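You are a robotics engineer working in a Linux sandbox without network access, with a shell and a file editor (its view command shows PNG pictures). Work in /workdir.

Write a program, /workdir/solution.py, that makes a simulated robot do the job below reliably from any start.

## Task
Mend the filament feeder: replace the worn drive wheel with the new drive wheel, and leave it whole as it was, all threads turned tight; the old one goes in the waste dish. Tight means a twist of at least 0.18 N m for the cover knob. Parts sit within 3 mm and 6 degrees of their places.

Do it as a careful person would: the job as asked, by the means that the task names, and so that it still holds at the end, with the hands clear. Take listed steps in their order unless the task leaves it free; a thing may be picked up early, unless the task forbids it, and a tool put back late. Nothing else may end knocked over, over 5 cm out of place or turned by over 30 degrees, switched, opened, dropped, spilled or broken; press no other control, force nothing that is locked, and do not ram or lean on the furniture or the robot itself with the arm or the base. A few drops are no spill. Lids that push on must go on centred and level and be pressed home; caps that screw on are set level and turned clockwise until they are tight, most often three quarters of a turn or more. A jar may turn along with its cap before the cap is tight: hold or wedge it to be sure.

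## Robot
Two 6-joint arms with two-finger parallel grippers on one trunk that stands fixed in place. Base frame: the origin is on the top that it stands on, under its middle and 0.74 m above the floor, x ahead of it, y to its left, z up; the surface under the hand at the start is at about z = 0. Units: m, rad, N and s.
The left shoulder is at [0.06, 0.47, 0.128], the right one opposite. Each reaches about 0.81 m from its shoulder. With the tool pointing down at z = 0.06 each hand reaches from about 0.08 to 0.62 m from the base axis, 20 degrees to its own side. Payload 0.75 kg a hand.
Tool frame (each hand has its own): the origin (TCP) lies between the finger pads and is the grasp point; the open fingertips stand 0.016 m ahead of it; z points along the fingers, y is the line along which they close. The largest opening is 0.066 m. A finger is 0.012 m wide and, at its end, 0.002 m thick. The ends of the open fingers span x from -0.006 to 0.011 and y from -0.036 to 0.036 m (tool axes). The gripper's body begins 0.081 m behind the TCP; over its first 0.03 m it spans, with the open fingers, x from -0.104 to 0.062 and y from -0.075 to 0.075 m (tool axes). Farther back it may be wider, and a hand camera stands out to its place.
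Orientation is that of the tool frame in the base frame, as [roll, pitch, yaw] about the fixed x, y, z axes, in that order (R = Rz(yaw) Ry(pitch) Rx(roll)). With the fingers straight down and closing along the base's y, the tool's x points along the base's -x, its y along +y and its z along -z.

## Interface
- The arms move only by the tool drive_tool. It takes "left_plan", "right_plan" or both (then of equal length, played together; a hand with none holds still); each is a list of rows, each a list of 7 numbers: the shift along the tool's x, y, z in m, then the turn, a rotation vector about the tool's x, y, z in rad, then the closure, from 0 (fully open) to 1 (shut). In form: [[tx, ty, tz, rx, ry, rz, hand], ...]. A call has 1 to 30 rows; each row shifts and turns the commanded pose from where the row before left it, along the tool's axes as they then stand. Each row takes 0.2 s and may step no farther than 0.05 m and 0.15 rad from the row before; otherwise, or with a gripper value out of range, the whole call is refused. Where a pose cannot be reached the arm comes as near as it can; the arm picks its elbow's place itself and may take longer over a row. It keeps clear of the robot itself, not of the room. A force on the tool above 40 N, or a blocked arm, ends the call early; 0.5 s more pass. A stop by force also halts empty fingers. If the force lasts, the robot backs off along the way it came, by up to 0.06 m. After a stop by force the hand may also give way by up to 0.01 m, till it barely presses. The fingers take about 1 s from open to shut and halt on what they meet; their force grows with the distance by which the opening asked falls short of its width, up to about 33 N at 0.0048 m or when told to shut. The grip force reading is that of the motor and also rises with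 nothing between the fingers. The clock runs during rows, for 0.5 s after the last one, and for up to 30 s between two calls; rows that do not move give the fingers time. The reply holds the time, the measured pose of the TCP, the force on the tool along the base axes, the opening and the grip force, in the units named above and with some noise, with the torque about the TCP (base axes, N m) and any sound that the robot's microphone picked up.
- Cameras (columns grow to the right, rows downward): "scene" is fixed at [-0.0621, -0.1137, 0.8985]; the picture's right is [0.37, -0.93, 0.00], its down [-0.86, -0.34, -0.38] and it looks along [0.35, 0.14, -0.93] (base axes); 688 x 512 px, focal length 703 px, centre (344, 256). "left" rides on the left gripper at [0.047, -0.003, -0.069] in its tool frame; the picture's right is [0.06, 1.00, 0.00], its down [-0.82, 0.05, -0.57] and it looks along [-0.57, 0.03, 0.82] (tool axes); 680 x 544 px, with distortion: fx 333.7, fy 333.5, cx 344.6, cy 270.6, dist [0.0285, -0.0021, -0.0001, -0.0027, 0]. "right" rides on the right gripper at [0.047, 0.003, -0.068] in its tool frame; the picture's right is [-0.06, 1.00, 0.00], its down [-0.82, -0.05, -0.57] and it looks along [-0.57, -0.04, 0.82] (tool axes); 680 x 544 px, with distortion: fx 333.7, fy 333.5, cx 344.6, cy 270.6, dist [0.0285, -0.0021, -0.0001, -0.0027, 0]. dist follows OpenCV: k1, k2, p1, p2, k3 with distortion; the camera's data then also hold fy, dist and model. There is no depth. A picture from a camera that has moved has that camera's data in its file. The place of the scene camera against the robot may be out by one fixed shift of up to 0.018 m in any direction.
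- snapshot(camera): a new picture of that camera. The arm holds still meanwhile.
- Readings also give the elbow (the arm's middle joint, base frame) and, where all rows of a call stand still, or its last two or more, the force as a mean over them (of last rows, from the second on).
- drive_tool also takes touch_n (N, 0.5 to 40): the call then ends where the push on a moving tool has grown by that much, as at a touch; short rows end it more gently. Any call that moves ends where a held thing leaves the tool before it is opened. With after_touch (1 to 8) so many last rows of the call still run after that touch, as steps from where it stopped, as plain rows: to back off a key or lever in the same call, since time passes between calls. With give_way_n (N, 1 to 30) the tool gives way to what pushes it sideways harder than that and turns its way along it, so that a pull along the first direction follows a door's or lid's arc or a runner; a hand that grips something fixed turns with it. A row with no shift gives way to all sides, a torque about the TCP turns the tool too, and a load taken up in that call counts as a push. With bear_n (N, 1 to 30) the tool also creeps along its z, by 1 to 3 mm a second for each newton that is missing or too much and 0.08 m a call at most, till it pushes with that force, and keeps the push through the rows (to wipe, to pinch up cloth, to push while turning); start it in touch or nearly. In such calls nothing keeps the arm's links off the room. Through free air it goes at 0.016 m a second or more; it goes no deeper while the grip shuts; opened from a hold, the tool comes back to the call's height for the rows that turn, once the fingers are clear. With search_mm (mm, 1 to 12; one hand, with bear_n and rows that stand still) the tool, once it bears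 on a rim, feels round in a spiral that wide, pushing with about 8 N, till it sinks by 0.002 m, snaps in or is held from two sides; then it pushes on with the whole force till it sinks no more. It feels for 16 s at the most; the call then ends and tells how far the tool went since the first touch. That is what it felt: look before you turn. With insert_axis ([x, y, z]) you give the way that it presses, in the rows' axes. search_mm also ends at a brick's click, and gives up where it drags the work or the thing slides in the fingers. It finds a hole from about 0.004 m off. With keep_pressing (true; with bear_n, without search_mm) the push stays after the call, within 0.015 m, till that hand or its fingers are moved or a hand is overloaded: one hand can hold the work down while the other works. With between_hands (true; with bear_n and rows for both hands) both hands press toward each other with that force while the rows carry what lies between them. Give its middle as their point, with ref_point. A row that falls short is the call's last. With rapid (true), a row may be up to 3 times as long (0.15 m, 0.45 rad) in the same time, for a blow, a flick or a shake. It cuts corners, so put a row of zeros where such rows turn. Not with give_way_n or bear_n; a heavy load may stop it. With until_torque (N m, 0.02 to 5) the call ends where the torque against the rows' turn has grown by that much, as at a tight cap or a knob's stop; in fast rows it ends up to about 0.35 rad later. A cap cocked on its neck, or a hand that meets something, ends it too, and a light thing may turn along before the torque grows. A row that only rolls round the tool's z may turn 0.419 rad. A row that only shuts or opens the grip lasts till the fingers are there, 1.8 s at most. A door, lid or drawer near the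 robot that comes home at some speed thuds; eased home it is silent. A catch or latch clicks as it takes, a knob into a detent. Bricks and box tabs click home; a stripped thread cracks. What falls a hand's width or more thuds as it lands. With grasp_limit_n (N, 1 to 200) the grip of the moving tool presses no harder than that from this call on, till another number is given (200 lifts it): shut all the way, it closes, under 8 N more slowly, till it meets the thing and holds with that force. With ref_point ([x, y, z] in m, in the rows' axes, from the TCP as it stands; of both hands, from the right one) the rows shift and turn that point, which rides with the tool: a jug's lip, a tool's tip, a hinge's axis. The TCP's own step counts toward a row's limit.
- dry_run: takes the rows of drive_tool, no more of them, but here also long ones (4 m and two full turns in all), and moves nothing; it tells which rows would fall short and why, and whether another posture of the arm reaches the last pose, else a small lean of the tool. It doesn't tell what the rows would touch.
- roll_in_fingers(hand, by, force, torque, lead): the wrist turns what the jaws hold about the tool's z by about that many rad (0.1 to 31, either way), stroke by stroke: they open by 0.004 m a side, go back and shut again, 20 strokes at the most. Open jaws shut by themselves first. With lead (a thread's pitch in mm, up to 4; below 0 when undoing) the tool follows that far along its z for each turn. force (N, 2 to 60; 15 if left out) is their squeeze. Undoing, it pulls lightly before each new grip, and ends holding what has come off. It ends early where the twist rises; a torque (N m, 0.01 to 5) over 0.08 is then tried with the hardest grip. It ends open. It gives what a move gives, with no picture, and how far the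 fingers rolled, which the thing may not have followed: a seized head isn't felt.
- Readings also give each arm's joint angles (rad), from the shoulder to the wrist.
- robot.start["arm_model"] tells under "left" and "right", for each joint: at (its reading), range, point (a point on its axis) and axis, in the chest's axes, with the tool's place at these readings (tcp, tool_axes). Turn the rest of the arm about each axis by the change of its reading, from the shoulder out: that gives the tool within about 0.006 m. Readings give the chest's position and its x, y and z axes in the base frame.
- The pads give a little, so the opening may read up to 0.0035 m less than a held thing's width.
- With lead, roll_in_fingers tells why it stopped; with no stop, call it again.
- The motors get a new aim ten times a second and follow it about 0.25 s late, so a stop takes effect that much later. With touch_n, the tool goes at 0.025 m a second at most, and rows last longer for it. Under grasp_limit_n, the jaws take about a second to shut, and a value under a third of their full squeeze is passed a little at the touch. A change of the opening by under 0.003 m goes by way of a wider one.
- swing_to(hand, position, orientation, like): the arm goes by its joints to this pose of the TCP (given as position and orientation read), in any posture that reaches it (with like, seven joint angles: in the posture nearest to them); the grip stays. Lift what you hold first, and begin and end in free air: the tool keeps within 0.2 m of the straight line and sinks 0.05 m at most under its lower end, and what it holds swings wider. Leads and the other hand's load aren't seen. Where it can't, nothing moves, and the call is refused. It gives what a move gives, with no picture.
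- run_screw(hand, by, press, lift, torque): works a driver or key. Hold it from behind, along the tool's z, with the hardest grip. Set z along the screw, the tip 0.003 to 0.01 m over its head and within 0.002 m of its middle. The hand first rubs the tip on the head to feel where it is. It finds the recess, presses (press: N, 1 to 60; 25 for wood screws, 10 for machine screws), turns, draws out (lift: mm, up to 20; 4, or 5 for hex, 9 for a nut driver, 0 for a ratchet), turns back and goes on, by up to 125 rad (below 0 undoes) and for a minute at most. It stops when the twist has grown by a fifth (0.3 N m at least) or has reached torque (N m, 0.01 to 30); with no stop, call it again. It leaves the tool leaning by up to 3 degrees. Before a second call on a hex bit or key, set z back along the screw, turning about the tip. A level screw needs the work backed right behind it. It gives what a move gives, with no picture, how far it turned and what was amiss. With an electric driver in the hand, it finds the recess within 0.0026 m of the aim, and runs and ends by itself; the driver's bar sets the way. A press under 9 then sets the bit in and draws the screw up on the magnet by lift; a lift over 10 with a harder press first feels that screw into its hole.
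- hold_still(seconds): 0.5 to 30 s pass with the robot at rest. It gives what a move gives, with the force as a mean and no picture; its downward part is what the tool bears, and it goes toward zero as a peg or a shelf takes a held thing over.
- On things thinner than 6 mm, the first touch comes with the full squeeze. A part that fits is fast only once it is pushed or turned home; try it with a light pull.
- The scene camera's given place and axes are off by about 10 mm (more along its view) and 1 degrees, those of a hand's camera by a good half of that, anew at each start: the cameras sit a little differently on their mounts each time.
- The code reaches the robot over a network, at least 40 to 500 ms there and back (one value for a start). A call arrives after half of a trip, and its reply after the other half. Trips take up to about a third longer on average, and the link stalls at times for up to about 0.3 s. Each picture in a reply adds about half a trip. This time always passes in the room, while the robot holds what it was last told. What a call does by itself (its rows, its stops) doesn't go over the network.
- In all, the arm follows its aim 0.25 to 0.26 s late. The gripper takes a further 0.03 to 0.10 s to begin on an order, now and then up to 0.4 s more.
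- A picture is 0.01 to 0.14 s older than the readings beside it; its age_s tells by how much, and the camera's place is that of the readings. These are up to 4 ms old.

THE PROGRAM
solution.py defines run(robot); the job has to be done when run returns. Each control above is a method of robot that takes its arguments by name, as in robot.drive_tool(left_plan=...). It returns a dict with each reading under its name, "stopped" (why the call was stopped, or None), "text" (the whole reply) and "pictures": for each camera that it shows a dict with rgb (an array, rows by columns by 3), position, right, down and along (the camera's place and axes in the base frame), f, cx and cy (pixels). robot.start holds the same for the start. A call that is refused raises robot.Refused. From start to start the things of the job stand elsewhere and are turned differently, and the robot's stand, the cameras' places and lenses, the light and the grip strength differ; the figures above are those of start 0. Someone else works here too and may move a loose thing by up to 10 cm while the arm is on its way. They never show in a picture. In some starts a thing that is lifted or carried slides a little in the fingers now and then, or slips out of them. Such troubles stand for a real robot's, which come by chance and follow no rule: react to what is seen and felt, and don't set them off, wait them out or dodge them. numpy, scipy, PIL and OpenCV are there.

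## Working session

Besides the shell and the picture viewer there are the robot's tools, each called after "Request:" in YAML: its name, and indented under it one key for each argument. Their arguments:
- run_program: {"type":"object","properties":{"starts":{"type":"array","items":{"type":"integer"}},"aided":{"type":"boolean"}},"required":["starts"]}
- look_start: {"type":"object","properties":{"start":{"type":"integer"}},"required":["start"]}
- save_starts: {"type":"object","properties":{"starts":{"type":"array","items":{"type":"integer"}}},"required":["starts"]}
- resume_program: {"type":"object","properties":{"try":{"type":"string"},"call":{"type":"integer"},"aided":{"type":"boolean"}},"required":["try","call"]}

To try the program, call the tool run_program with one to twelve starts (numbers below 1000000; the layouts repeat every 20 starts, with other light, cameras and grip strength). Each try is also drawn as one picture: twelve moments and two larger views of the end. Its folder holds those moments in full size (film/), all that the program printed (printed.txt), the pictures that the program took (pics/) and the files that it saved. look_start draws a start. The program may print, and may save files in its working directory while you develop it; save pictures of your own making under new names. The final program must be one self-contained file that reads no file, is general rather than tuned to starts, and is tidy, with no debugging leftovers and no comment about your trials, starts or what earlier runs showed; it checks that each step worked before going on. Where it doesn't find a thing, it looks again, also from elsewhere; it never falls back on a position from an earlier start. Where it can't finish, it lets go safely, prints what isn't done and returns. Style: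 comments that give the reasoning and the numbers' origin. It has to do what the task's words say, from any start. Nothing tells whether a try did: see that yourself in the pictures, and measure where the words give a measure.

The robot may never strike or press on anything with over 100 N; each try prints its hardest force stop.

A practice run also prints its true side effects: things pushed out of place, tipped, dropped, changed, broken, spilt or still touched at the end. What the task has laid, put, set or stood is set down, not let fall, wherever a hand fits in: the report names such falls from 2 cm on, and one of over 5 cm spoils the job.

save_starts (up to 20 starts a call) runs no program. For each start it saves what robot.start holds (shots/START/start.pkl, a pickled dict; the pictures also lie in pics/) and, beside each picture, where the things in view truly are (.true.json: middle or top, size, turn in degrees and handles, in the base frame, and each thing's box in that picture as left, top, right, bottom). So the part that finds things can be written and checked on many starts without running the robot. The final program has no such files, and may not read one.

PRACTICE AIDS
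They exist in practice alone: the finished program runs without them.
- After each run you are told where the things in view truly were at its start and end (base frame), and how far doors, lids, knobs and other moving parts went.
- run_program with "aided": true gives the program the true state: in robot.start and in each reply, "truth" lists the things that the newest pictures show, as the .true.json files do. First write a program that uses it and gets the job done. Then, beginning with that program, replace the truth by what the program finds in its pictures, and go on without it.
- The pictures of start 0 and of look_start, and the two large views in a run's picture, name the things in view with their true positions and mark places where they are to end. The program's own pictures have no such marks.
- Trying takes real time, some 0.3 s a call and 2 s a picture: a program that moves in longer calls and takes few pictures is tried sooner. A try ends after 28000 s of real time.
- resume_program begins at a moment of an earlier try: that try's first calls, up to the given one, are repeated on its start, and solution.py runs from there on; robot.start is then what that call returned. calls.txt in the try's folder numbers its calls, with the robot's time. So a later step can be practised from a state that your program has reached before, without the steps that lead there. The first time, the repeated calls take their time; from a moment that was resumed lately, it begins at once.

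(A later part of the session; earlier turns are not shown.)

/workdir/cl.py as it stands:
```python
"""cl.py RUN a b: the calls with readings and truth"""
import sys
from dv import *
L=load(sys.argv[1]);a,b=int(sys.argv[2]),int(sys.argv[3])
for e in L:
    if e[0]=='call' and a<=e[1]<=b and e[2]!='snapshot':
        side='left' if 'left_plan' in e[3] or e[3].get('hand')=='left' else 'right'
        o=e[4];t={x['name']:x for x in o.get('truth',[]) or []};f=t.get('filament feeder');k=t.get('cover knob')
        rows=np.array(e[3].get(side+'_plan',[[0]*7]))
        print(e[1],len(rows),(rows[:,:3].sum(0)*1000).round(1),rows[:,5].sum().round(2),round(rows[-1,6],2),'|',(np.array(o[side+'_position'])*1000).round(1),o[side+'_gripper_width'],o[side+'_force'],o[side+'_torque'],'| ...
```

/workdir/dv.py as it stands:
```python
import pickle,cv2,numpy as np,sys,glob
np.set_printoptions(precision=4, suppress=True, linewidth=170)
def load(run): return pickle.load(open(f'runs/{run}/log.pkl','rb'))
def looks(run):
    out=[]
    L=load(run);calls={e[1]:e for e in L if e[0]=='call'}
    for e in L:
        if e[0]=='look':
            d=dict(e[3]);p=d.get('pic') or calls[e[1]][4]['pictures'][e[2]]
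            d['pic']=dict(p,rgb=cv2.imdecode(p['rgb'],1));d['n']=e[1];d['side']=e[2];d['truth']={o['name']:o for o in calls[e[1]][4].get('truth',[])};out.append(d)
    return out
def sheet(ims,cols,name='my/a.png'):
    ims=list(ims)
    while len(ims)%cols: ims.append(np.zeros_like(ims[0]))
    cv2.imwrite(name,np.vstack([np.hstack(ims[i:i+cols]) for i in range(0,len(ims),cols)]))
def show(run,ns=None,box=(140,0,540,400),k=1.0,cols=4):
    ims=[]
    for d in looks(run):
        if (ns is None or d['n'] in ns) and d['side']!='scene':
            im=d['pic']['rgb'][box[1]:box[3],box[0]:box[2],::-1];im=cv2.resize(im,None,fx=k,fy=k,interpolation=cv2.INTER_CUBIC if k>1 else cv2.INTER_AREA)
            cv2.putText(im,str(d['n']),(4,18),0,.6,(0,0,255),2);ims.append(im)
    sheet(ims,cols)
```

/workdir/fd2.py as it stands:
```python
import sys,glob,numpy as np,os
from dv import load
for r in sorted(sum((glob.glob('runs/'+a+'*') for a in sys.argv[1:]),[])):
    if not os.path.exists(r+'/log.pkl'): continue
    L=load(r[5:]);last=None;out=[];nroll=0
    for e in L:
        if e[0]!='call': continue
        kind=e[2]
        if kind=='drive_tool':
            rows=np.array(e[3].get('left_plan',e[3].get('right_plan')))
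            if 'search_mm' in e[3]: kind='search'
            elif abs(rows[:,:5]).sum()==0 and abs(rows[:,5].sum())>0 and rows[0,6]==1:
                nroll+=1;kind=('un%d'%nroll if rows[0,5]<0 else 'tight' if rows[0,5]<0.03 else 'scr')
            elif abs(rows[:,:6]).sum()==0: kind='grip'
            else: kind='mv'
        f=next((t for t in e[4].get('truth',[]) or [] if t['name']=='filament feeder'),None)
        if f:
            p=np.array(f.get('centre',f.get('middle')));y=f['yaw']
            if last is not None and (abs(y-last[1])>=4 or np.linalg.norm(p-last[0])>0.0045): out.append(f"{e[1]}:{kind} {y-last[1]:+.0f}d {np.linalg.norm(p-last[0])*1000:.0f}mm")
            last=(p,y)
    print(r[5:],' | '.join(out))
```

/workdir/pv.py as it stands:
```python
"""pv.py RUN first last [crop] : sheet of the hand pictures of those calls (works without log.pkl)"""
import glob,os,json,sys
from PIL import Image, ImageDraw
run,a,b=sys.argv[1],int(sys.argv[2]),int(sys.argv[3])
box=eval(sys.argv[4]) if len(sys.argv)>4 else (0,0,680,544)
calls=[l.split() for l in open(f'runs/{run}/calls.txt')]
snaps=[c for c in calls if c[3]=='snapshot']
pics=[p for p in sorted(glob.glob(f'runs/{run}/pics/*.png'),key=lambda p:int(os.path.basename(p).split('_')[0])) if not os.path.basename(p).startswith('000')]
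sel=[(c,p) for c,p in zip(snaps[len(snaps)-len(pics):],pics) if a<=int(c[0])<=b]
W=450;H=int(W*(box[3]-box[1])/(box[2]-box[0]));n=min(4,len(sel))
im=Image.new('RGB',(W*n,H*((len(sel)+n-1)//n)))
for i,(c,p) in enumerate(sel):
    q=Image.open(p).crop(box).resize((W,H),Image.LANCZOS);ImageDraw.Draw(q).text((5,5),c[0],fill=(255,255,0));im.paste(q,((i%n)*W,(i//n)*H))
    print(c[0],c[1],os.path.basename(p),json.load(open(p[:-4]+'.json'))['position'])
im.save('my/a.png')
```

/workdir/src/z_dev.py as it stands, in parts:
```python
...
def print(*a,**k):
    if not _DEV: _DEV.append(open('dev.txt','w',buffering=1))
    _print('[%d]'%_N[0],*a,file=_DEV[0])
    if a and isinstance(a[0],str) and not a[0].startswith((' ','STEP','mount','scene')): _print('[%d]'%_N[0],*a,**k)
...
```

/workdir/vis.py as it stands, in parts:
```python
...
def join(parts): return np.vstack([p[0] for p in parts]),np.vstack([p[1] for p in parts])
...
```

```bash
cd /workdir; python3 fd2.py 046; echo; grep -E "seated|final|pressed|Trouble|STEP|pulled|offset" runs/046_start659/dev.txt | awk -F'[][]' '$2>=100 && $2<=215' | cut -c1-120; python3 cl.py 046_start659 125 156
```

```text
046_start619 
046_start639 
046_start640 
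046_start644 
046_start648 599:mv +3d 11mm | 602:mv +0d 10mm
046_start651 
046_start653 
046_start657 
046_start658 
046_start659 
046_start679 
046_start699 

[103]   seated knob 0.99 [-0.43  0.69  4.3 ] [0.16 0.11] 33.5
[106]   pressed [7.5, 10.3, 12.3] 0.0 0.0259
[107]   final True -0.08 [-0.5, 0.4, 5.8]
[111]   seated knob 1.00 [-0.53  0.6   4.74] [0.19 0.2 ] -2.6
[115]   pressed [5.8, 6.8, 9.9] 0.06 0.0258
[116]   final True -0.07 [-10.6, -14.3, 1.0]
[120]   seated knob 1.00 [-0.46  0.62  5.26] [0.25 0.11] 32.9
[122]   pressed [7.0, 10.9, 13.0] 0.08 0.0259
[123]   final True -0.08 [6.0, 10.0, 12.6]
[127]   seated knob 0.99 [-0.46  0.62  5.88] [0.   0.13] 32.1
[130]   pressed [5.1, 7.3, 9.9] -0.05 0.0258
[131]   final True -0.05 [-6.9, -8.6, 0.3]
[135]   seated knob 0.99 [-0.47  0.67  6.16] [0.18 0.14] 31.5
[138]   pressed [9.4, 12.6, 11.5] 0.02 0.0259
[139]   final False 0.03 [-6.9, -10.0, -5.7]
[142]   seated knob 1.00 [-0.5   0.62  6.02] [0.01 0.14] 27.7
[145]   offset [-0.26  0.5   6.03] [-0. -0.] 27.7
[146]   pulled [ 0.1   0.    0.   -2.85  1.44  0.98] 0.0259 [-11.1, -16.3, -6.7]
[148]   pulled [  0.     0.     0.3  -16.25  10.42   0.9 ] 0.0259 [-12.6, -19.2, -14.0]
[149]   offset [-0.34  0.61  6.31] [0.14 0.1 ] 27.7
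[152] Trouble: the knob does not come off.
[157] STEP knob astray
[160]   seated knob 1.00 [-0.82  0.55  7.17] [-0.68  0.26] 27.2
[160] STEP knob on its seat
[164]   seated knob 0.95 [-0.69  0.58  6.68] [-0.21  0.03] 27.2
[166]   seated knob 1.00 [-0.78  0.26  6.71] [-0.61 -0.3 ] 27.3
[168]   seated knob 1.00 [-0.7   0.26  6.72] [-0.62 -0.25] 27.3
[170]   seated knob 1.00 [-0.74  0.2   6.65] [-0.7  -0.29] 27.2
[173]   pressed [5.2, 7.8, 8.2] -0.06 0.0258
[174]   final False 0.03 [-10.9, -15.7, -3.3]
[177]   seated knob 0.98 [-0.74  0.42  6.07] [-0.7  -0.24] 27.9
[180]   pressed [-1.2, -2.3, 4.7] 0.0 0.0259
[181]   final False 0.07 [-8.6, -14.1, -5.4]
[184]   seated knob 0.99 [-0.84  0.79  5.51] [-0.77 -0.28] 30.8
[187]   offset [ 0.21 -0.37  5.51] [-0.  0.] 30.8
[188]   pulled [-1.3  -1.    0.4  -3.27  7.89 -7.02] 0.0258 [-10.3, -15.6, -0.2]
[190]   pulled [ 0.7   0.7   9.2  -8.75  0.45 -4.03] 0.0258 [-10.7, -17.4, -4.5]
[191]   offset [-0.84 -1.45 15.25] [-0.4  -1.64] 30.6
[192]   pulled [-1.1  -0.3  19.    0.65  4.07  2.99] 0.0258 [6.0, 9.0, -0.6]
[193]   offset [-0.71  0.33 24.77] [-0.83 -1.54] 31.1
[193] STEP knob in the hand
[210] STEP cover on its seat
125 2 [0. 0. 0.] 0.0 0.42 | [381.7 -12.6 109.9] 0.0388 [-6.5, -7.9, -4.3] [0.11, 0.0, 0.01] | ([0.367, -0.028, 0.05], 123.0) 4.0 
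126 9 [0. 0. 0.] 3.14 0.42 | [382.  -12.5 108.1] 0.0388 [7.5, 10.7, 3.3] [-0.16, 0.16, 0.05] | ([0.367, -0.028, 0.05], 123.0) 4.0 
128 2 [-0.4  1.   4.8] 0.0 0.42 | [382.3 -12.5 114.4] 0.0388 [-11.4, -15.4, -3.3] [0.22, -0.07, -0.02] | ([0.367, -0.028, 0.05], 123.0) 4.0 
129 2 [0. 0. 0.] 0.0 1.0 | [382.4 -13.  114.1] 0.0258 [-11.0, -14.8, 0.1] [0.24, -0.19, -0.04] | ([0.367, -0.028, 0.05], 123.0) 4.0 
130 2 [-0.3 -1.2  0.7] 0.0 1.0 | [382.4 -12.9 114.1] 0.0258 [5.1, 7.3, 9.9] [-0.11, 0.09, -0.05] | ([0.367, -0.028, 0.05], 123.0) 4.0 
131 30 [0. 0. 0.] -3.14 1.0 | [382.4 -13.2 114.4] 0.0258 [-6.9, -8.6, 0.3] [0.01, -0.07, -0.05] | ([0.367, -0.028, 0.05], 123.0) -176.0 
132 2 [ 0.4 -0.3 -9.5] 0.0 1.0 | [383.1 -12.3 120.9] 0.0258 [5.5, 7.7, 11.1] [-0.17, 0.22, 0.01] | ([0.367, -0.028, 0.05], 123.0) -176.0 
133 2 [0. 0. 0.] 0.0 0.42 | [383.  -12.7 120.8] 0.0388 [-6.8, -9.7, -2.6] [0.22, -0.06, -0.04] | ([0.367, -0.028, 0.05], 123.0) -177.0 
134 9 [0. 0. 0.] 3.14 0.42 | [383.2 -12.8 118.9] 0.0388 [-6.9, -9.4, -4.0] [0.21, -0.06, 0.05] | ([0.367, -0.028, 0.05], 123.0) -177.0 
136 2 [-0.4 -0.2 14.8] 0.02 0.42 | [383.1 -13.3 110.7] 0.0388 [-6.5, -9.1, -1.4] [0.08, -0.12, 0.01] | ([0.367, -0.028, 0.05], 123.0) -177.0 
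137 2 [0. 0. 0.] 0.0 1.0 | [382.3 -13.5 107.8] 0.0259 [7.4, 10.7, 11.2] [-0.3, 0.06, 0.02] | ([0.367, -0.028, 0.05], 123.0) -176.0 
138 2 [ 1.1 -0.2 -0.3] -0.0 1.0 | [382.3 -13.5 107.8] 0.0259 [9.4, 12.6, 11.5] [-0.29, 0.15, 0.02] | ([0.367, -0.028, 0.05], 123.0) -177.0 
139 30 [0. 0. 0.] -3.14 1.0 | [382.3 -13.6 107.5] 0.0256 [-6.9, -10.0, -5.7] [0.55, -0.17, 0.03] | ([0.367, -0.028, 0.05], 123.0) 180.0 ): the torque grew by 
140 2 [0. 0. 0.] 0.0 1.0 | [382.3 -13.6 107.5] 0.0256 [-7.3, -9.6, -5.2] [0.44, -0.19, 0.08] | ([0.367, -0.028, 0.05], 123.0) 180.0 
141 2 [0. 0. 0.] 0.0 0.42 | [382.3 -13.7 107.8] 0.0386 [-7.8, -10.5, -4.3] [0.2, -0.07, -0.02] | ([0.367, -0.028, 0.05], 123.0) 180.0 
143 3 [1.5 0.7 4.3] 0.13 0.42 | [382.1 -13.5 112. ] 0.0386 [-4.6, -6.4, -0.8] [-0.1, 0.12, 0.04] | ([0.367, -0.028, 0.05], 123.0) 180.0 
144 2 [0. 0. 0.] 0.0 1.0 | [381.9 -13.2 111.9] 0.0259 [-3.2, -4.7, 4.3] [0.06, 0.03, -0.02] | ([0.367, -0.028, 0.05], 123.0) 180.0 
145 2 [0. 0. 0.] 0.0 1.0 | [381.9 -13.2 111.9] 0.0259 [-2.7, -5.8, 4.2] [-0.01, 0.13, 0.06] | ([0.367, -0.028, 0.05], 123.0) 179.0 
146 3 [-0.7  0.  -3.9] -0.0 1.0 | [382.  -13.2 111.9] 0.0259 [-11.1, -16.3, -6.7] [0.52, -0.32, 0.0] | ([0.367, -0.028, 0.05], 123.0) 179.0 
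148 4 [  0.   -0.1 -10. ] 0.0 1.0 | [381.9 -13.2 112.2] 0.0259 [-12.6, -19.2, -14.0] [0.53, -0.25, 0.02] | ([0.367, -0.028, 0.05], 123.0) 179.0 
150 2 [  0.2  -0.9 -17.3] -0.0 1.0 | [381.8 -13.5 112.4] 0.0259 [15.5, 20.4, -0.1] [-0.35, 0.22, 0.04] | ([0.367, -0.028, 0.05], 123.0) 179.0 
151 2 [-0.1  0.1  8.8] 0.0 1.0 | [381.8 -13.7 112.5] 0.0259 [-5.1, -7.2, -10.7] [0.11, -0.25, -0.03] | ([0.367, -0.028, 0.05], 123.0) 179.0 
152 2 [0. 0. 0.] 0.0 0.42 | [381.4 -13.1 113.2] 0.0389 [-2.2, -1.5, -3.2] [0.06, -0.11, -0.01] | ([0.367, -0.028, 0.05], 123.0) 179.0 
153 2 [ 0.5  0.2 -0.8] 0.0 0.42 | [381.9 -12.6 116.6] 0.0389 [-3.0, -3.9, -4.3] [0.16, -0.19, -0.01] | ([0.367, -0.028, 0.05], 123.0) 179.0 
154 3 [  0.2  -1.3 -26.3] 0.0 0.42 | [380.5 -13.7 160.6] 0.0389 [-11.3, -14.6, -5.8] [0.18, -0.18, 0.02] | ([0.367, -0.028, 0.05], 123.0) 179.0 
155 2 [  9.6 -17.9  -5.3] -0.06 0.42 | [367.  -25.5 145.8] 0.0389 [11.8, 17.6, 3.8] [-0.15, 0.13, 0.0] | ([0.367, -0.028, 0.05], 123.0) 179.0 
156 2 [0. 0. 0.] 0.0 0.0 | [366.5 -25.  145.9] 0.0659 [11.6, 15.4, 3.5] [-0.13, 0.15, -0.01] | ([0.367, -0.028, 0.05], 123.0) 179.0 
```

```bash
cd /workdir; awk -F'[][]' '$2>=45 && $2<=90' runs/046_start619/dev.txt | cut -c1-150; python3 cl.py 046_start619 48 64; echo; grep -E "seated|final|pressed|Trouble|STEP|turned" runs/046_start648/dev.txt | awk -F'[][]' '$2>=380' | cut -c1-120 | tail -70
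```

```text
[45]   final True -0.08 [-9.9, -14.7, -1.0]
[49]   feeder False 0.97 [ 0.07 -0.21  0.4   0.   -0.02 -0.14]
[49]   seated knob 0.98 [0.03 0.05 1.23] [0.2  0.06] 0.7
[49]   centred [ 1.03  0.15  0.56  0.32 -0.45  0.44]
[51]   pressed [1.1, 0.7, 3.5] 0.01 0.0258
[52]   final True -0.04 [6.6, 9.5, 9.1]
[56]   feeder False 0.97 [ 0.23  0.36 -0.03  0.09 -0.13  0.1 ]
[56]   seated knob 0.97 [0.05 0.12 1.84] [ 0.08 -0.08] 0.3
[59]   centred [ 1.2   2.    6.89  0.26 -0.63 -0.15]
[61]    > stopped in row 1 (right hand): the held thing left the tool; the commanded pose is now the measured one
[61] Trouble: the right arm stopped: stopped in row 1 (right hand): the held thing left the tool; the commanded pose is now the measured one.
[67]   feeder True 0.86 [ 1.01  1.26 -0.02 -0.12  0.09  2.03]
[67] STEP knob astray
[69]   feeder True 0.79 [ 0.91 -1.12 -0.05  0.06 -0.06  0.03]
[69]    try 0.97 [384.05 -13.16  94.61] 0 2 0.88
[69]    try 0.98 [384.06 -13.16  94.58] 0 2 0.88
[69]    try 0.98 [384.06 -13.16  94.58] 0 2 0.88
[69]   sight knob 0.98 [ 0.24 -0.15  1.93 -0.   -0.2  -1.34]
[70]   feeder True 0.90 [-0.25 -0.21 -0.17 -0.11 -0.06  0.09]
[70]   seated knob 0.98 [-0.41 -0.09  1.91] [0.35 0.07] -1.5
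[70] STEP knob on its seat
[74]   feeder True 0.88 [ 1.31 -0.19  0.02 -0.21 -0.49  0.03]
[74]   seated knob 0.98 [-0.44 -0.13  2.02] [-0.29 -0.34] -1.6
[76]   feeder True 0.85 [ 0.29 -0.18  0.5  -0.08 -0.1   0.02]
[76]   seated knob 0.99 [-0.46 -0.15  1.87] [-0.4  -0.24] -1.6
[78]   feeder False 0.84 [ 0.05 -0.13 -0.25 -0.01  0.03 -0.04]
[78]   seated knob 0.98 [-0.43 -0.16  1.76] [-0.49 -0.32] -1.6
[80]   feeder False 0.78 [-0.06 -0.09  0.17 -0.07 -0.04  0.03]
[80]   seated knob 0.98 [-0.49 -0.17  1.5 ] [-0.44 -0.18] -1.6
[83]   centred [ 0.13 -0.01  0.82 -0.04 -0.13 -0.16]
[85]   pressed [-2.0, -2.4, 8.7] -0.05 0.0258
[86]   final True -0.05 [-8.8, -11.9, 4.7]
[90]   feeder False 0.87 [ 0.02 -0.   -0.57 -0.02  0.06 -0.14]
[90]   seated knob 0.95 [-0.5  -0.11  2.01] [-0.33 -0.5 ] -1.1
[90]   centred [ 0.39 -0.6  -0.82  0.62 -0.63 -0.4 ]
48 9 [0. 0. 0.] 3.14 0.42 | [383.3 -14.  108.2] 0.0389 [6.3, 8.7, 1.1] [-0.1, 0.07, 0.0] | ([0.367, -0.028, 0.05], 122.0) -172.0 
50 2 [0. 0. 0.] 0.0 1.0 | [382.8 -14.1 109.3] 0.0258 [-1.4, -1.2, 0.5] [-0.05, -0.03, 0.0] | ([0.367, -0.028, 0.05], 122.0) -172.0 
51 2 [-0.1 -0.9  9.8] 0.0 1.0 | [382.9 -14.1 109.2] 0.0258 [1.1, 0.7, 3.5] [-0.17, 0.09, 0.01] | ([0.367, -0.028, 0.05], 122.0) -172.0 
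52 30 [0. 0. 0.] -3.14 1.0 | [382.1 -13.8 109.7] 0.0258 [6.6, 9.5, 9.1] [-0.36, 0.27, -0.04] | ([0.367, -0.028, 0.05], 122.0) 7.0 
53 2 [-0.6 -0.9 -9.6] -0.0 1.0 | [382.  -13.8 109.8] 0.0258 [-13.2, -17.4, -13.9] [0.31, -0.2, -0.04] | ([0.367, -0.028, 0.05], 122.0) 8.0 
54 2 [0. 0. 0.] 0.0 0.42 | [382.5 -13.3 110. ] 0.0389 [2.5, 5.9, -0.4] [-0.15, 0.15, -0.01] | ([0.367, -0.028, 0.05], 122.0) 8.0 
55 9 [0. 0. 0.] 3.14 0.42 | [382.9 -13.6 111. ] 0.0389 [5.3, 5.9, 0.8] [-0.06, 0.09, 0.02] | ([0.367, -0.028, 0.05], 122.0) 8.0 
57 2 [ 1.2  0.2 10.3] 0.02 0.42 | [382.4 -13.1 112.2] 0.0389 [-6.8, -11.6, -2.4] [0.06, 0.05, 0.04] | ([0.367, -0.028, 0.05], 122.0) 8.0 
58 2 [-0.2 -2.8  7.6] -0.0 0.42 | [381.3 -14.4 104.6] 0.0389 [-10.6, -14.9, -4.2] [0.2, -0.08, 0.0] | ([0.367, -0.028, 0.05], 122.0) 8.0 
59 2 [ -2.6   2.5 -28.5] 0.0 0.42 | [383.5 -11.9 115.1] 0.0389 [-0.8, -0.5, -3.0] [0.07, 0.01, 0.01] | ([0.367, -0.028, 0.05], 122.0) 8.0 
60 2 [0. 0. 0.] 0.0 1.0 | [385.  -13.5 115.6] 0.0252 [2.0, 2.8, -0.1] [-0.02, -0.16, 0.03] | ([0.368, -0.028, 0.05], 122.0) 7.0 
61 2 [ 0.2 -4.2 21.1] 0.0 1.0 | [386.4 -13.8 117.6] 0.0 [2.8, 4.3, 1.6] [-0.08, 0.0, 0.0] | ([0.37, -0.028, 0.05], 124.0) 8.0 ): the held thing left
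62 2 [ 0. -0.  0.] 0.0 1.0 | [386.4 -13.9 117.5] 0.0 [2.8, 4.3, 1.7] [-0.07, 0.03, -0.04] | ([0.37, -0.028, 0.05], 124.0) 8.0 
63 2 [0. 0. 0.] 0.0 0.85 | [386.4 -14.  117.4] 0.0099 [2.0, 3.4, 1.2] [-0.05, -0.03, 0.0] | ([0.37, -0.028, 0.05], 124.0) 8.0 
64 3 [ -0.4   0.8 -22.4] 0.0 0.85 | [386.2 -14.2 146.4] 0.0099 [-11.2, -15.8, -5.5] [0.14, -0.19, 0.0] | ([0.37, -0.028, 0.05], 124.0) 8.0 

[467]   seated knob 0.99 [-0.9  -0.42  5.38] [-1.06 -0.49] 1.9
[469]   pressed [0.6, 4.6, 10.0] -0.06 0.0259
[470]   final True 0.07 [-0.8, -0.7, 4.9]
[474]   seated knob 0.97 [-0.97 -0.54  5.29] [-0.82 -0.41] 4.9
[478]   pressed [0.0, 2.2, 11.1] -0.01 0.025
[479]   final True 0.04 [-1.8, -11.5, -0.2]
[483]   seated knob 0.93 [-0.96 -0.48  5.  ] [-0.84 -0.27] 6.0
[487]   pressed [1.2, 4.0, 11.9] -0.05 0.0259
[488]   final True 0.07 [0.3, 2.5, 6.3]
[492]   seated knob 0.97 [-0.88 -0.45  4.67] [-0.77 -0.43] 6.6
[497]   pressed [-0.3, 5.6, 12.3] 0.02 0.0253
[498]   final True 0.06 [-0.4, -1.6, 5.4]
[502]   seated knob 0.97 [-0.82 -0.54  4.48] [-0.89 -0.09] 9.3
[505]   pressed [-0.2, 4.2, 10.3] -0.07 0.0256
[506]   final True 0.03 [0.2, 3.9, 2.9]
[510]   seated knob 0.93 [-0.75 -0.6   4.25] [-0.82 -0.31] 11.6
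[513]   pressed [1.0, -1.5, 5.5] 0.0 0.0259
[514]   final True 0.05 [-1.1, -0.1, 6.3]
[518]   seated knob 0.97 [-0.73 -0.66  4.24] [-0.83  0.07] 12.3
[520]   pressed [-1.0, 4.7, 9.1] -0.04 0.0253
[521]   final True 0.08 [-2.7, -3.9, 2.3]
[525]   seated knob 0.94 [-0.63 -0.7   3.81] [-0.85 -0.14] 11.7
[527]   pressed [-1.6, 0.1, 7.8] -0.07 0.0259
[528]   final True 0.05 [-1.0, 1.3, 7.5]
[532]   seated knob 0.95 [-0.66 -0.66  3.44] [-0.7  -0.22] 13.0
[534]   pressed [-1.3, 5.3, 9.0] -0.03 0.0253
[535]   final True 0.07 [0.1, 2.6, 4.7]
[539]   seated knob 0.92 [-0.63 -0.68  3.12] [-0.72 -0.17] 15.2
[542]   pressed [-0.1, -3.2, 4.3] -0.01 0.0256
[543]   final True 0.07 [0.6, 6.1, 10.6]
[547]   seated knob 0.92 [-0.59 -0.62  2.91] [-0.7  -0.18] 15.1
[550]   pressed [0.7, 10.4, 10.1] -0.03 0.0259
[551]   final True 0.03 [-1.4, -4.1, 0.4]
[555]   seated knob 0.91 [-0.65 -0.62  2.57] [-0.55 -0.29] 16.1
[557]   pressed [0.7, 6.5, 11.1] 0.01 0.0253
[558]   final True 0.07 [-2.1, -4.9, 3.6]
[562]   seated knob 0.94 [-0.56 -0.64  2.34] [-1.04 -0.46] 14.7
[564]   pressed [0.4, 6.7, 8.5] -0.08 0.0259
[565]   final True 0.08 [-0.8, -0.4, 5.1]
[569]   seated knob 0.94 [-0.59 -0.67  2.08] [-0.67 -0.27] 15.5
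[571]   pressed [-0.1, 4.7, 9.4] -0.03 0.0253
[572]   final True 0.06 [0.3, 5.4, 9.2]
[576]   seated knob 0.95 [-0.58 -0.69  1.74] [-0.69 -0.36] 18.0
[581]   pressed [-0.2, 2.0, 13.6] -0.03 0.0256
[582]   final True 0.1 [-1.6, -7.1, 6.7]
[586]   seated knob 0.90 [-0.49 -0.72  1.5 ] [-0.83 -0.35] 17.4
[588]   pressed [0.1, 2.5, 13.8] -0.03 0.0259
[589]   final True 0.12 [-0.3, -5.3, 8.9]
[593]   seated knob 0.94 [-0.44 -0.71  1.11] [-0.76 -0.23] 18.9
[595]   pressed [-0.6, 4.0, 14.1] -0.01 0.0253
[596]   final True 0.01 [-1.1, -6.9, 7.6]
[600] Trouble: the feeder is not where it was.
[607] STEP knob astray
[612]   seated knob 0.98 [ 0.02 -0.45  0.07] [ 0.16 -0.02] 14.5
[612] STEP knob on its seat
[618]   seated knob 0.97 [ 0.24 -0.86  0.61] [ 0.42 -0.43] 14.6
[620]   seated knob 0.94 [-0.   -0.9   0.75] [-0.17 -0.59] 14.6
[622]   seated knob 0.93 [ 0.13 -0.97  0.7 ] [-0.45 -0.47] 14.6
[624]   seated knob 0.94 [ 0.17 -0.93  0.42] [-0.3  -0.73] 14.6
[629]   pressed [0.6, 2.9, 10.3] 0.05 0.0259
[630]   final False -0.18 [0.3, 0.2, -0.2]
[634]   seated knob 0.89 [ 0.14 -0.85  0.47] [-0.41 -0.38] -1.6
[636]   pressed [1.3, 4.4, 19.2] 0.01 0.0256
[637]   final False -0.02 [-0.9, 0.2, -0.1]
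[640]   seated knob 0.85 [ 0.04 -1.    0.65] [-0.3  -0.34] 20.1
[640]   turned 14.3
[642]   pressed [0.5, 0.8, 21.8] 0.02 0.0256
[643]   final False -0.05 [-0.5, 1.4, -0.5]
[647]   seated knob 0.94 [ 0.12 -0.97  0.56] [-0.31 -0.42] 19.2
[647]   turned 0.9
```

```bash
cd /workdir; python3 cl.py 046_start648 576 606; awk -F'[][]' '$2>=576 && $2<=612' runs/046_start648/dev.txt | cut -c1-150; python3 pv.py 046_start648 586 607
```

```text
577 2 [-0.6 -0.6  7.8] -0.06 0.42 | [131.9 -12.  113.1] 0.0381 [-0.8, -12.2, -3.4] [0.22, 0.03, -0.03] | ([0.144, -0.001, 0.05], -53.0) -114.0 
578 2 [ 2.8  1.8 -4.9] -0.0 0.42 | [129.7 -13.4 113.1] 0.0381 [-0.3, -1.9, -1.5] [0.23, 0.02, -0.03] | ([0.144, -0.001, 0.05], -53.0) -114.0 
579 2 [-1.5 -2.9  1.1] 0.01 0.42 | [130.  -12.3 113.3] 0.0381 [-0.1, 0.3, 0.7] [-0.2, 0.08, 0.01] | ([0.144, -0.001, 0.05], -53.0) -114.0 
580 2 [0. 0. 0.] 0.0 1.0 | [129.3 -11.  112.8] 0.0256 [-0.5, 5.1, 1.6] [-0.19, 0.06, 0.0] | ([0.144, -0.001, 0.05], -53.0) -114.0 
581 2 [-1.1  2.   7.3] -0.0 1.0 | [129.2 -11.  112.8] 0.0256 [-0.2, 2.0, 13.6] [-0.44, 0.15, -0.03] | ([0.144, -0.001, 0.05], -53.0) -114.0 
582 6 [0. 0. 0.] 1.88 1.0 | [129.4 -11.8 112.2] 0.0256 [-1.6, -7.1, 6.7] [-0.02, -0.15, 0.1] | ([0.144, -0.001, 0.05], -54.0) 138.0 
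583 2 [-0.1  0.2 -7.8] -0.0 1.0 | [129.3 -11.9 112.1] 0.0256 [-1.2, -8.1, 0.2] [0.18, 0.02, 0.03] | ([0.144, -0.001, 0.05], -54.0) 137.0 
584 2 [0. 0. 0.] 0.0 0.42 | [129.5 -11.6 112.2] 0.0384 [-0.3, -4.7, -1.8] [-0.22, 0.09, 0.0] | ([0.144, -0.001, 0.05], -54.0) 137.0 
585 6 [0. 0. 0.] -1.88 0.42 | [129.8 -10.4 112.2] 0.0384 [1.2, 6.5, 2.8] [-0.15, -0.02, -0.03] | ([0.144, -0.001, 0.05], -54.0) 137.0 
587 2 [0. 0. 0.] 0.0 1.0 | [128.8 -10.6 111.7] 0.0259 [-2.0, 3.5, 0.4] [-0.14, -0.19, -0.05] | ([0.144, -0.001, 0.05], -54.0) 138.0 
588 2 [0.1 0.7 8.9] -0.01 1.0 | [128.7 -10.6 111.7] 0.0259 [0.1, 2.5, 13.8] [-0.42, 0.09, -0.03] | ([0.144, -0.001, 0.05], -54.0) 138.0 
589 19 [0. 0. 0.] 1.88 1.0 | [129.3 -12.2 110.8] 0.0259 [-0.3, -5.3, 8.9] [-0.29, -0.02, 0.12] | ([0.144, -0.001, 0.05], -54.0) 31.0 
590 2 [-0.8 -0.2 -7.5] 0.0 1.0 | [129.4 -12.2 110.8] 0.0259 [-0.3, 2.6, 3.0] [-0.32, 0.13, 0.04] | ([0.144, -0.001, 0.05], -54.0) 31.0 
591 2 [0. 0. 0.] 0.0 0.42 | [129.7 -11.7 110.8] 0.0387 [-0.3, 3.3, 1.0] [-0.2, 0.09, -0.02] | ([0.144, -0.001, 0.05], -54.0) 31.0 
592 6 [0. 0. 0.] -1.88 0.42 | [130.  -11.2 109.4] 0.0387 [0.8, 7.4, 2.8] [-0.19, 0.06, -0.05] | ([0.144, -0.001, 0.05], -54.0) 31.0 
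594 2 [0. 0. 0.] 0.0 1.0 | [128.6 -11.4 109. ] 0.0253 [-0.6, 2.8, -0.2] [0.04, 0.04, 0.02] | ([0.144, -0.001, 0.05], -54.0) 31.0 
595 2 [ 0.7  0.7 10.2] 0.0 1.0 | [128.4 -11.4 109. ] 0.0253 [-0.6, 4.0, 14.1] [-0.54, -0.09, -0.01] | ([0.144, -0.001, 0.05], -54.0) 31.0 
596 19 [0. 0. 0.] 1.88 1.0 | [128.7 -11.9 108.3] 0.0253 [-1.1, -6.9, 7.6] [-0.22, 0.19, 0.01] | ([0.144, -0.001, 0.05], -54.0) -79.0 
597 2 [ 0.2  0.7 -7.6] -0.0 1.0 | [128.8 -11.9 108.3] 0.0253 [1.9, 4.4, 8.4] [-0.62, 0.3, 0.0] | ([0.144, -0.001, 0.05], -54.0) -79.0 
598 2 [0. 0. 0.] 0.0 0.42 | [129.1 -10.8 108.1] 0.0384 [0.7, 5.2, 1.4] [-0.2, 0.1, 0.03] | ([0.144, -0.001, 0.05], -54.0) -79.0 
599 6 [0. 0. 0.] -1.88 0.42 | [126.4 -15.1 111.7] 0.0384 [-2.5, -10.4, 6.1] [0.06, -0.04, -0.34] | ([0.153, 0.004, 0.055], -51.0) -81.0 
601 2 [ 3.5  1.5 -3.6] -0.0 0.42 | [126.5 -15.1 111.8] 0.0381 [-1.5, 1.7, 5.5] [0.03, -0.1, -0.23] | ([0.153, 0.004, 0.055], -51.0) -81.0 
602 3 [ -3.1   0.8 -51.6] -0.01 0.42 | [125.7 -16.2 149.8] 0.0384 [-0.4, -0.4, -4.7] [0.21, 0.02, 0.01] | ([0.146, -0.001, 0.05], -51.0) -80.0 
603 5 [  65.1 -119.    -3.2] -0.0 0.42 | [230.7 -98.  155.3] 0.0384 [4.2, 10.9, -0.4] [0.19, -0.16, -0.03] | ([0.146, -0.001, 0.05], -51.0) -80.0 
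604 13 [ 0.  -0.2  2.4] 1.38 0.42 | [ 229.4 -102.3  153.1] 0.0384 [4.4, 10.0, 1.0] [-0.18, 0.16, 0.05] | ([0.146, -0.001, 0.05], -51.0) -80.0 
605 5 [ 84.3 107.   14.4] 0.0 0.42 | [148.7   4.4 150.8] 0.0384 [-1.0, -13.5, -3.7] [0.23, 0.0, 0.0] | ([0.146, -0.001, 0.05], -51.0) -80.0 
606 2 [0. 0. 0.] 0.0 0.0 | [148.8   5.4 150.1] 0.0659 [-2.8, -13.5, -3.2] [0.21, -0.1, -0.05] | ([0.146, -0.001, 0.05], -51.0) -80.0 
[576]   feeder False 0.86 [ 0.03 -0.36  0.13  0.05 -0.07  0.31]
[576]   seated knob 0.95 [-0.58 -0.69  1.74] [-0.69 -0.36] 18.0
[579]   centred [-0.35 -0.21  1.13 -0.1  -0.14  0.27]
[581]   pressed [-0.2, 2.0, 13.6] -0.03 0.0256
[582]   final True 0.1 [-1.6, -7.1, 6.7]
[586]   feeder False 0.85 [-0.34  0.45  0.26  0.05 -0.07 -0.59]
[586]   seated knob 0.90 [-0.49 -0.72  1.5 ] [-0.83 -0.35] 17.4
[586]   centred [ 0.04  1.16  0.02  0.92 -0.26  1.14]
[588]   pressed [0.1, 2.5, 13.8] -0.03 0.0259
[589]   final True 0.12 [-0.3, -5.3, 8.9]
[593]   feeder False 0.87 [-0.12  0.07 -0.16  0.02 -0.09 -0.01]
[593]   seated knob 0.94 [-0.44 -0.71  1.11] [-0.76 -0.23] 18.9
[593]   centred [ 0.49  0.32 -2.23  1.74 -0.23  0.34]
[595]   pressed [-0.6, 4.0, 14.1] -0.01 0.0253
[596]   final True 0.01 [-1.1, -6.9, 7.6]
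[600]   feeder False 0.38 [1.82 4.84 1.02 0.01 0.03 1.88]
[600]   feeder wide 0.40 [-8.17 16.74  0.3  -0.01 -0.01  0.83]
[600] Trouble: the feeder is not where it was.
[607]   feeder True 0.92 [ 6.48 -3.11  0.44 -0.83 -1.15  1.36]
[607] STEP knob astray
[611]   feeder True 0.82 [-4.36 -7.76 -0.13 -0.17  0.42 -4.48]
[611]   feeder wide 0.82 [-4.36 -7.77 -0.14 -0.17  0.42 -4.48]
[611]    try 0.97 [128.62 -19.45  92.55] 0 0 0.87
[611]    try 0.97 [128.62 -19.44  92.55] 0 0 0.87
[611]    try 0.97 [128.62 -19.44  92.55] 0 0 0.87
[611]   sight knob 0.97 [ -0.36  -0.39  -0.1    0.12   0.06 121.82]
[612]   feeder True 0.89 [ 0.05  0.35 -0.14  0.01 -0.03 -0.01]
[612]   seated knob 0.98 [ 0.02 -0.45  0.07] [ 0.16 -0.02] 14.5
[612] STEP knob on its seat
586 1089.0 639_right.png [0.1168, -0.0578, 0.1787]
593 1106.5 646_right.png [0.1175, -0.0598, 0.175]
600 1124.1 654_right.png [0.1132, -0.0636, 0.1775]
607 1138.9 661_right.png [0.1017, 0.0079, 0.2184]
```

View /workdir/my/a.png

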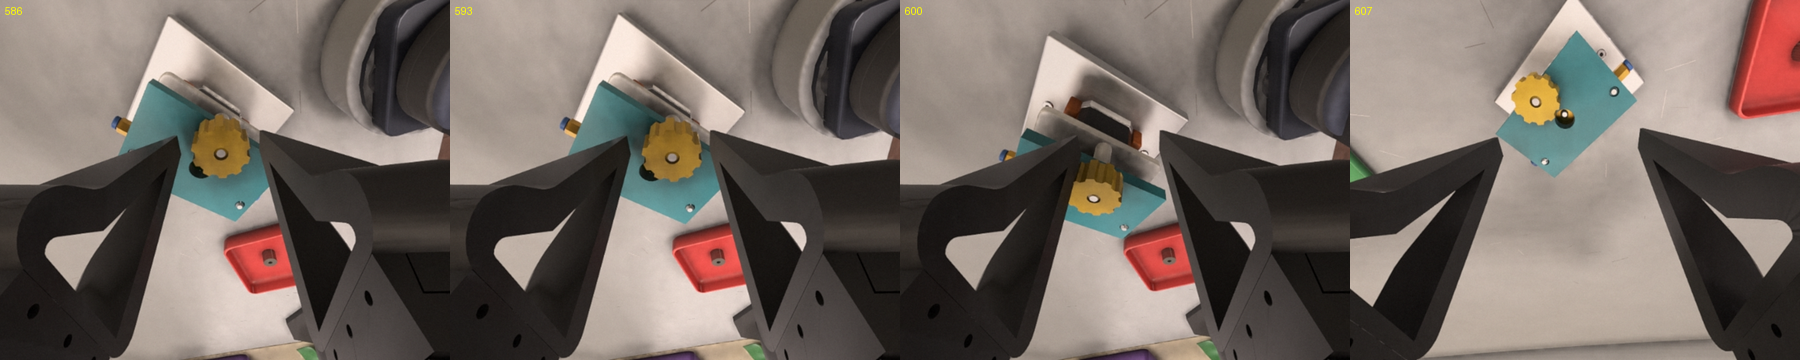

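```bash
cd /workdir; cat > kp4.py <<'E'
import sys,glob,os,numpy as np
from dv import load
for r in sorted(sum((glob.glob('runs/'+a+'*') for a in sys.argv[1:]),[])):
    if not os.path.exists(r+'/log.pkl'): continue
    L=[e for e in load(r[5:]) if e[0]=='call' and e[2]=='drive_tool'];out=[]
    S=lambda e:'left' if 'left_plan' in e[3] else 'right'
    R=lambda e:np.array(e[3][S(e)+'_plan'])
    for a,b,c in zip(L,L[1:],L[2:]):
        s=S(b)
        if R(b)[0,6]==1 and R(c)[0,6]<1 and abs(R(c)[:,:6]).sum()==0 and S(a)==s:
            dz=(b[4][s+'_position'][2]-a[4][s+'_position'][2])*1000;dz2=(c[4][s+'_position'][2]-b[4][s+'_position'][2])*1000
            kind='roll' if abs(R(a)[:,5].sum())>.3 else 'let'
            if abs(dz)>2.5 or dz2<-3.5: out.append(f"{b[1]}:{kind} w{b[4][s+'_gripper_width']*1000:.0f} z{a[4][s+'_position'][2]*1000:.0f} {dz:+.0f} {dz2:+.0f}")
        if abs(R(b)[:,:5]).sum()==0 and abs(R(b)[:,5].sum())>1 and b[4]['stopped']: out.append(f"{b[1]}:STOP{R(b)[:,5].sum():+.0f}")
    print(r[5:],' | '.join(out))
E
python3 kp4.py 044 045 046
```

```text
044_start300 414:STOP+3
044_start303 405:STOP+3
044_start518 418:STOP+3
044_start519 369:let w26 z116 -3 +1 | 400:let w25 z111 -1 -4 | 454:STOP+3
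044_start601 430:STOP+3
044_start607 433:STOP+3
044_start608 546:STOP+2
044_start609 428:STOP+3
044_start610 462:STOP+3
044_start613 440:STOP+3
044_start619 108:let w26 z108 +3 +0 | 386:let w25 z114 +6 +0 | 494:STOP+3
044_start639 278:let w17 z80 +0 -4 | 477:STOP+3
045_start602 457:STOP+3
045_start604 451:STOP+3
045_start619 490:roll w26 z111 +0 -5 | 566:roll w25 z106 -0 -4 | 584:STOP+3
045_start623 459:STOP+3
045_start625 488:STOP+3
045_start628 594:STOP+2
045_start629 467:STOP+3
045_start631 288:let w16 z79 +0 -4 | 479:STOP+3
045_start633 501:STOP+3
045_start637 501:STOP+3
045_start639 380:let w25 z112 +0 -7 | 450:roll w26 z108 -0 -4 | 499:STOP+3
045_start659 131:roll w26 z112 +7 -3 | 170:roll w26 z122 +6 -5 | 178:STOP-3
046_start619 345:let w16 z80 +3 +2 | 535:roll w26 z106 +0 -4 | 549:STOP+3
046_start639 484:STOP+3
046_start640 456:STOP+3
046_start644 447:STOP+3
046_start648 178:roll w26 z114 +3 -0 | 630:STOP+2
046_start651 403:let w25 z110 +0 -4 | 513:STOP+3
046_start653 497:STOP+3
046_start657 499:STOP+3
046_start658 315:let w51 z94 +3 +1 | 354:let w25 z113 +0 -4 | 467:STOP+3
046_start659 108:roll w26 z111 +0 -4 | 132:roll w26 z114 +6 -0 | 139:STOP-3 | 174:STOP-3 | 181:STOP-3 | 578:STOP+3
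046_start679 299:let w17 z81 +0 -4 | 413:roll w25 z112 +0 -5 | 430:roll w25 z109 +0 -4 | 489:STOP+3
046_start699 91:roll w26 z109 +0 -4 | 536:STOP+3
```

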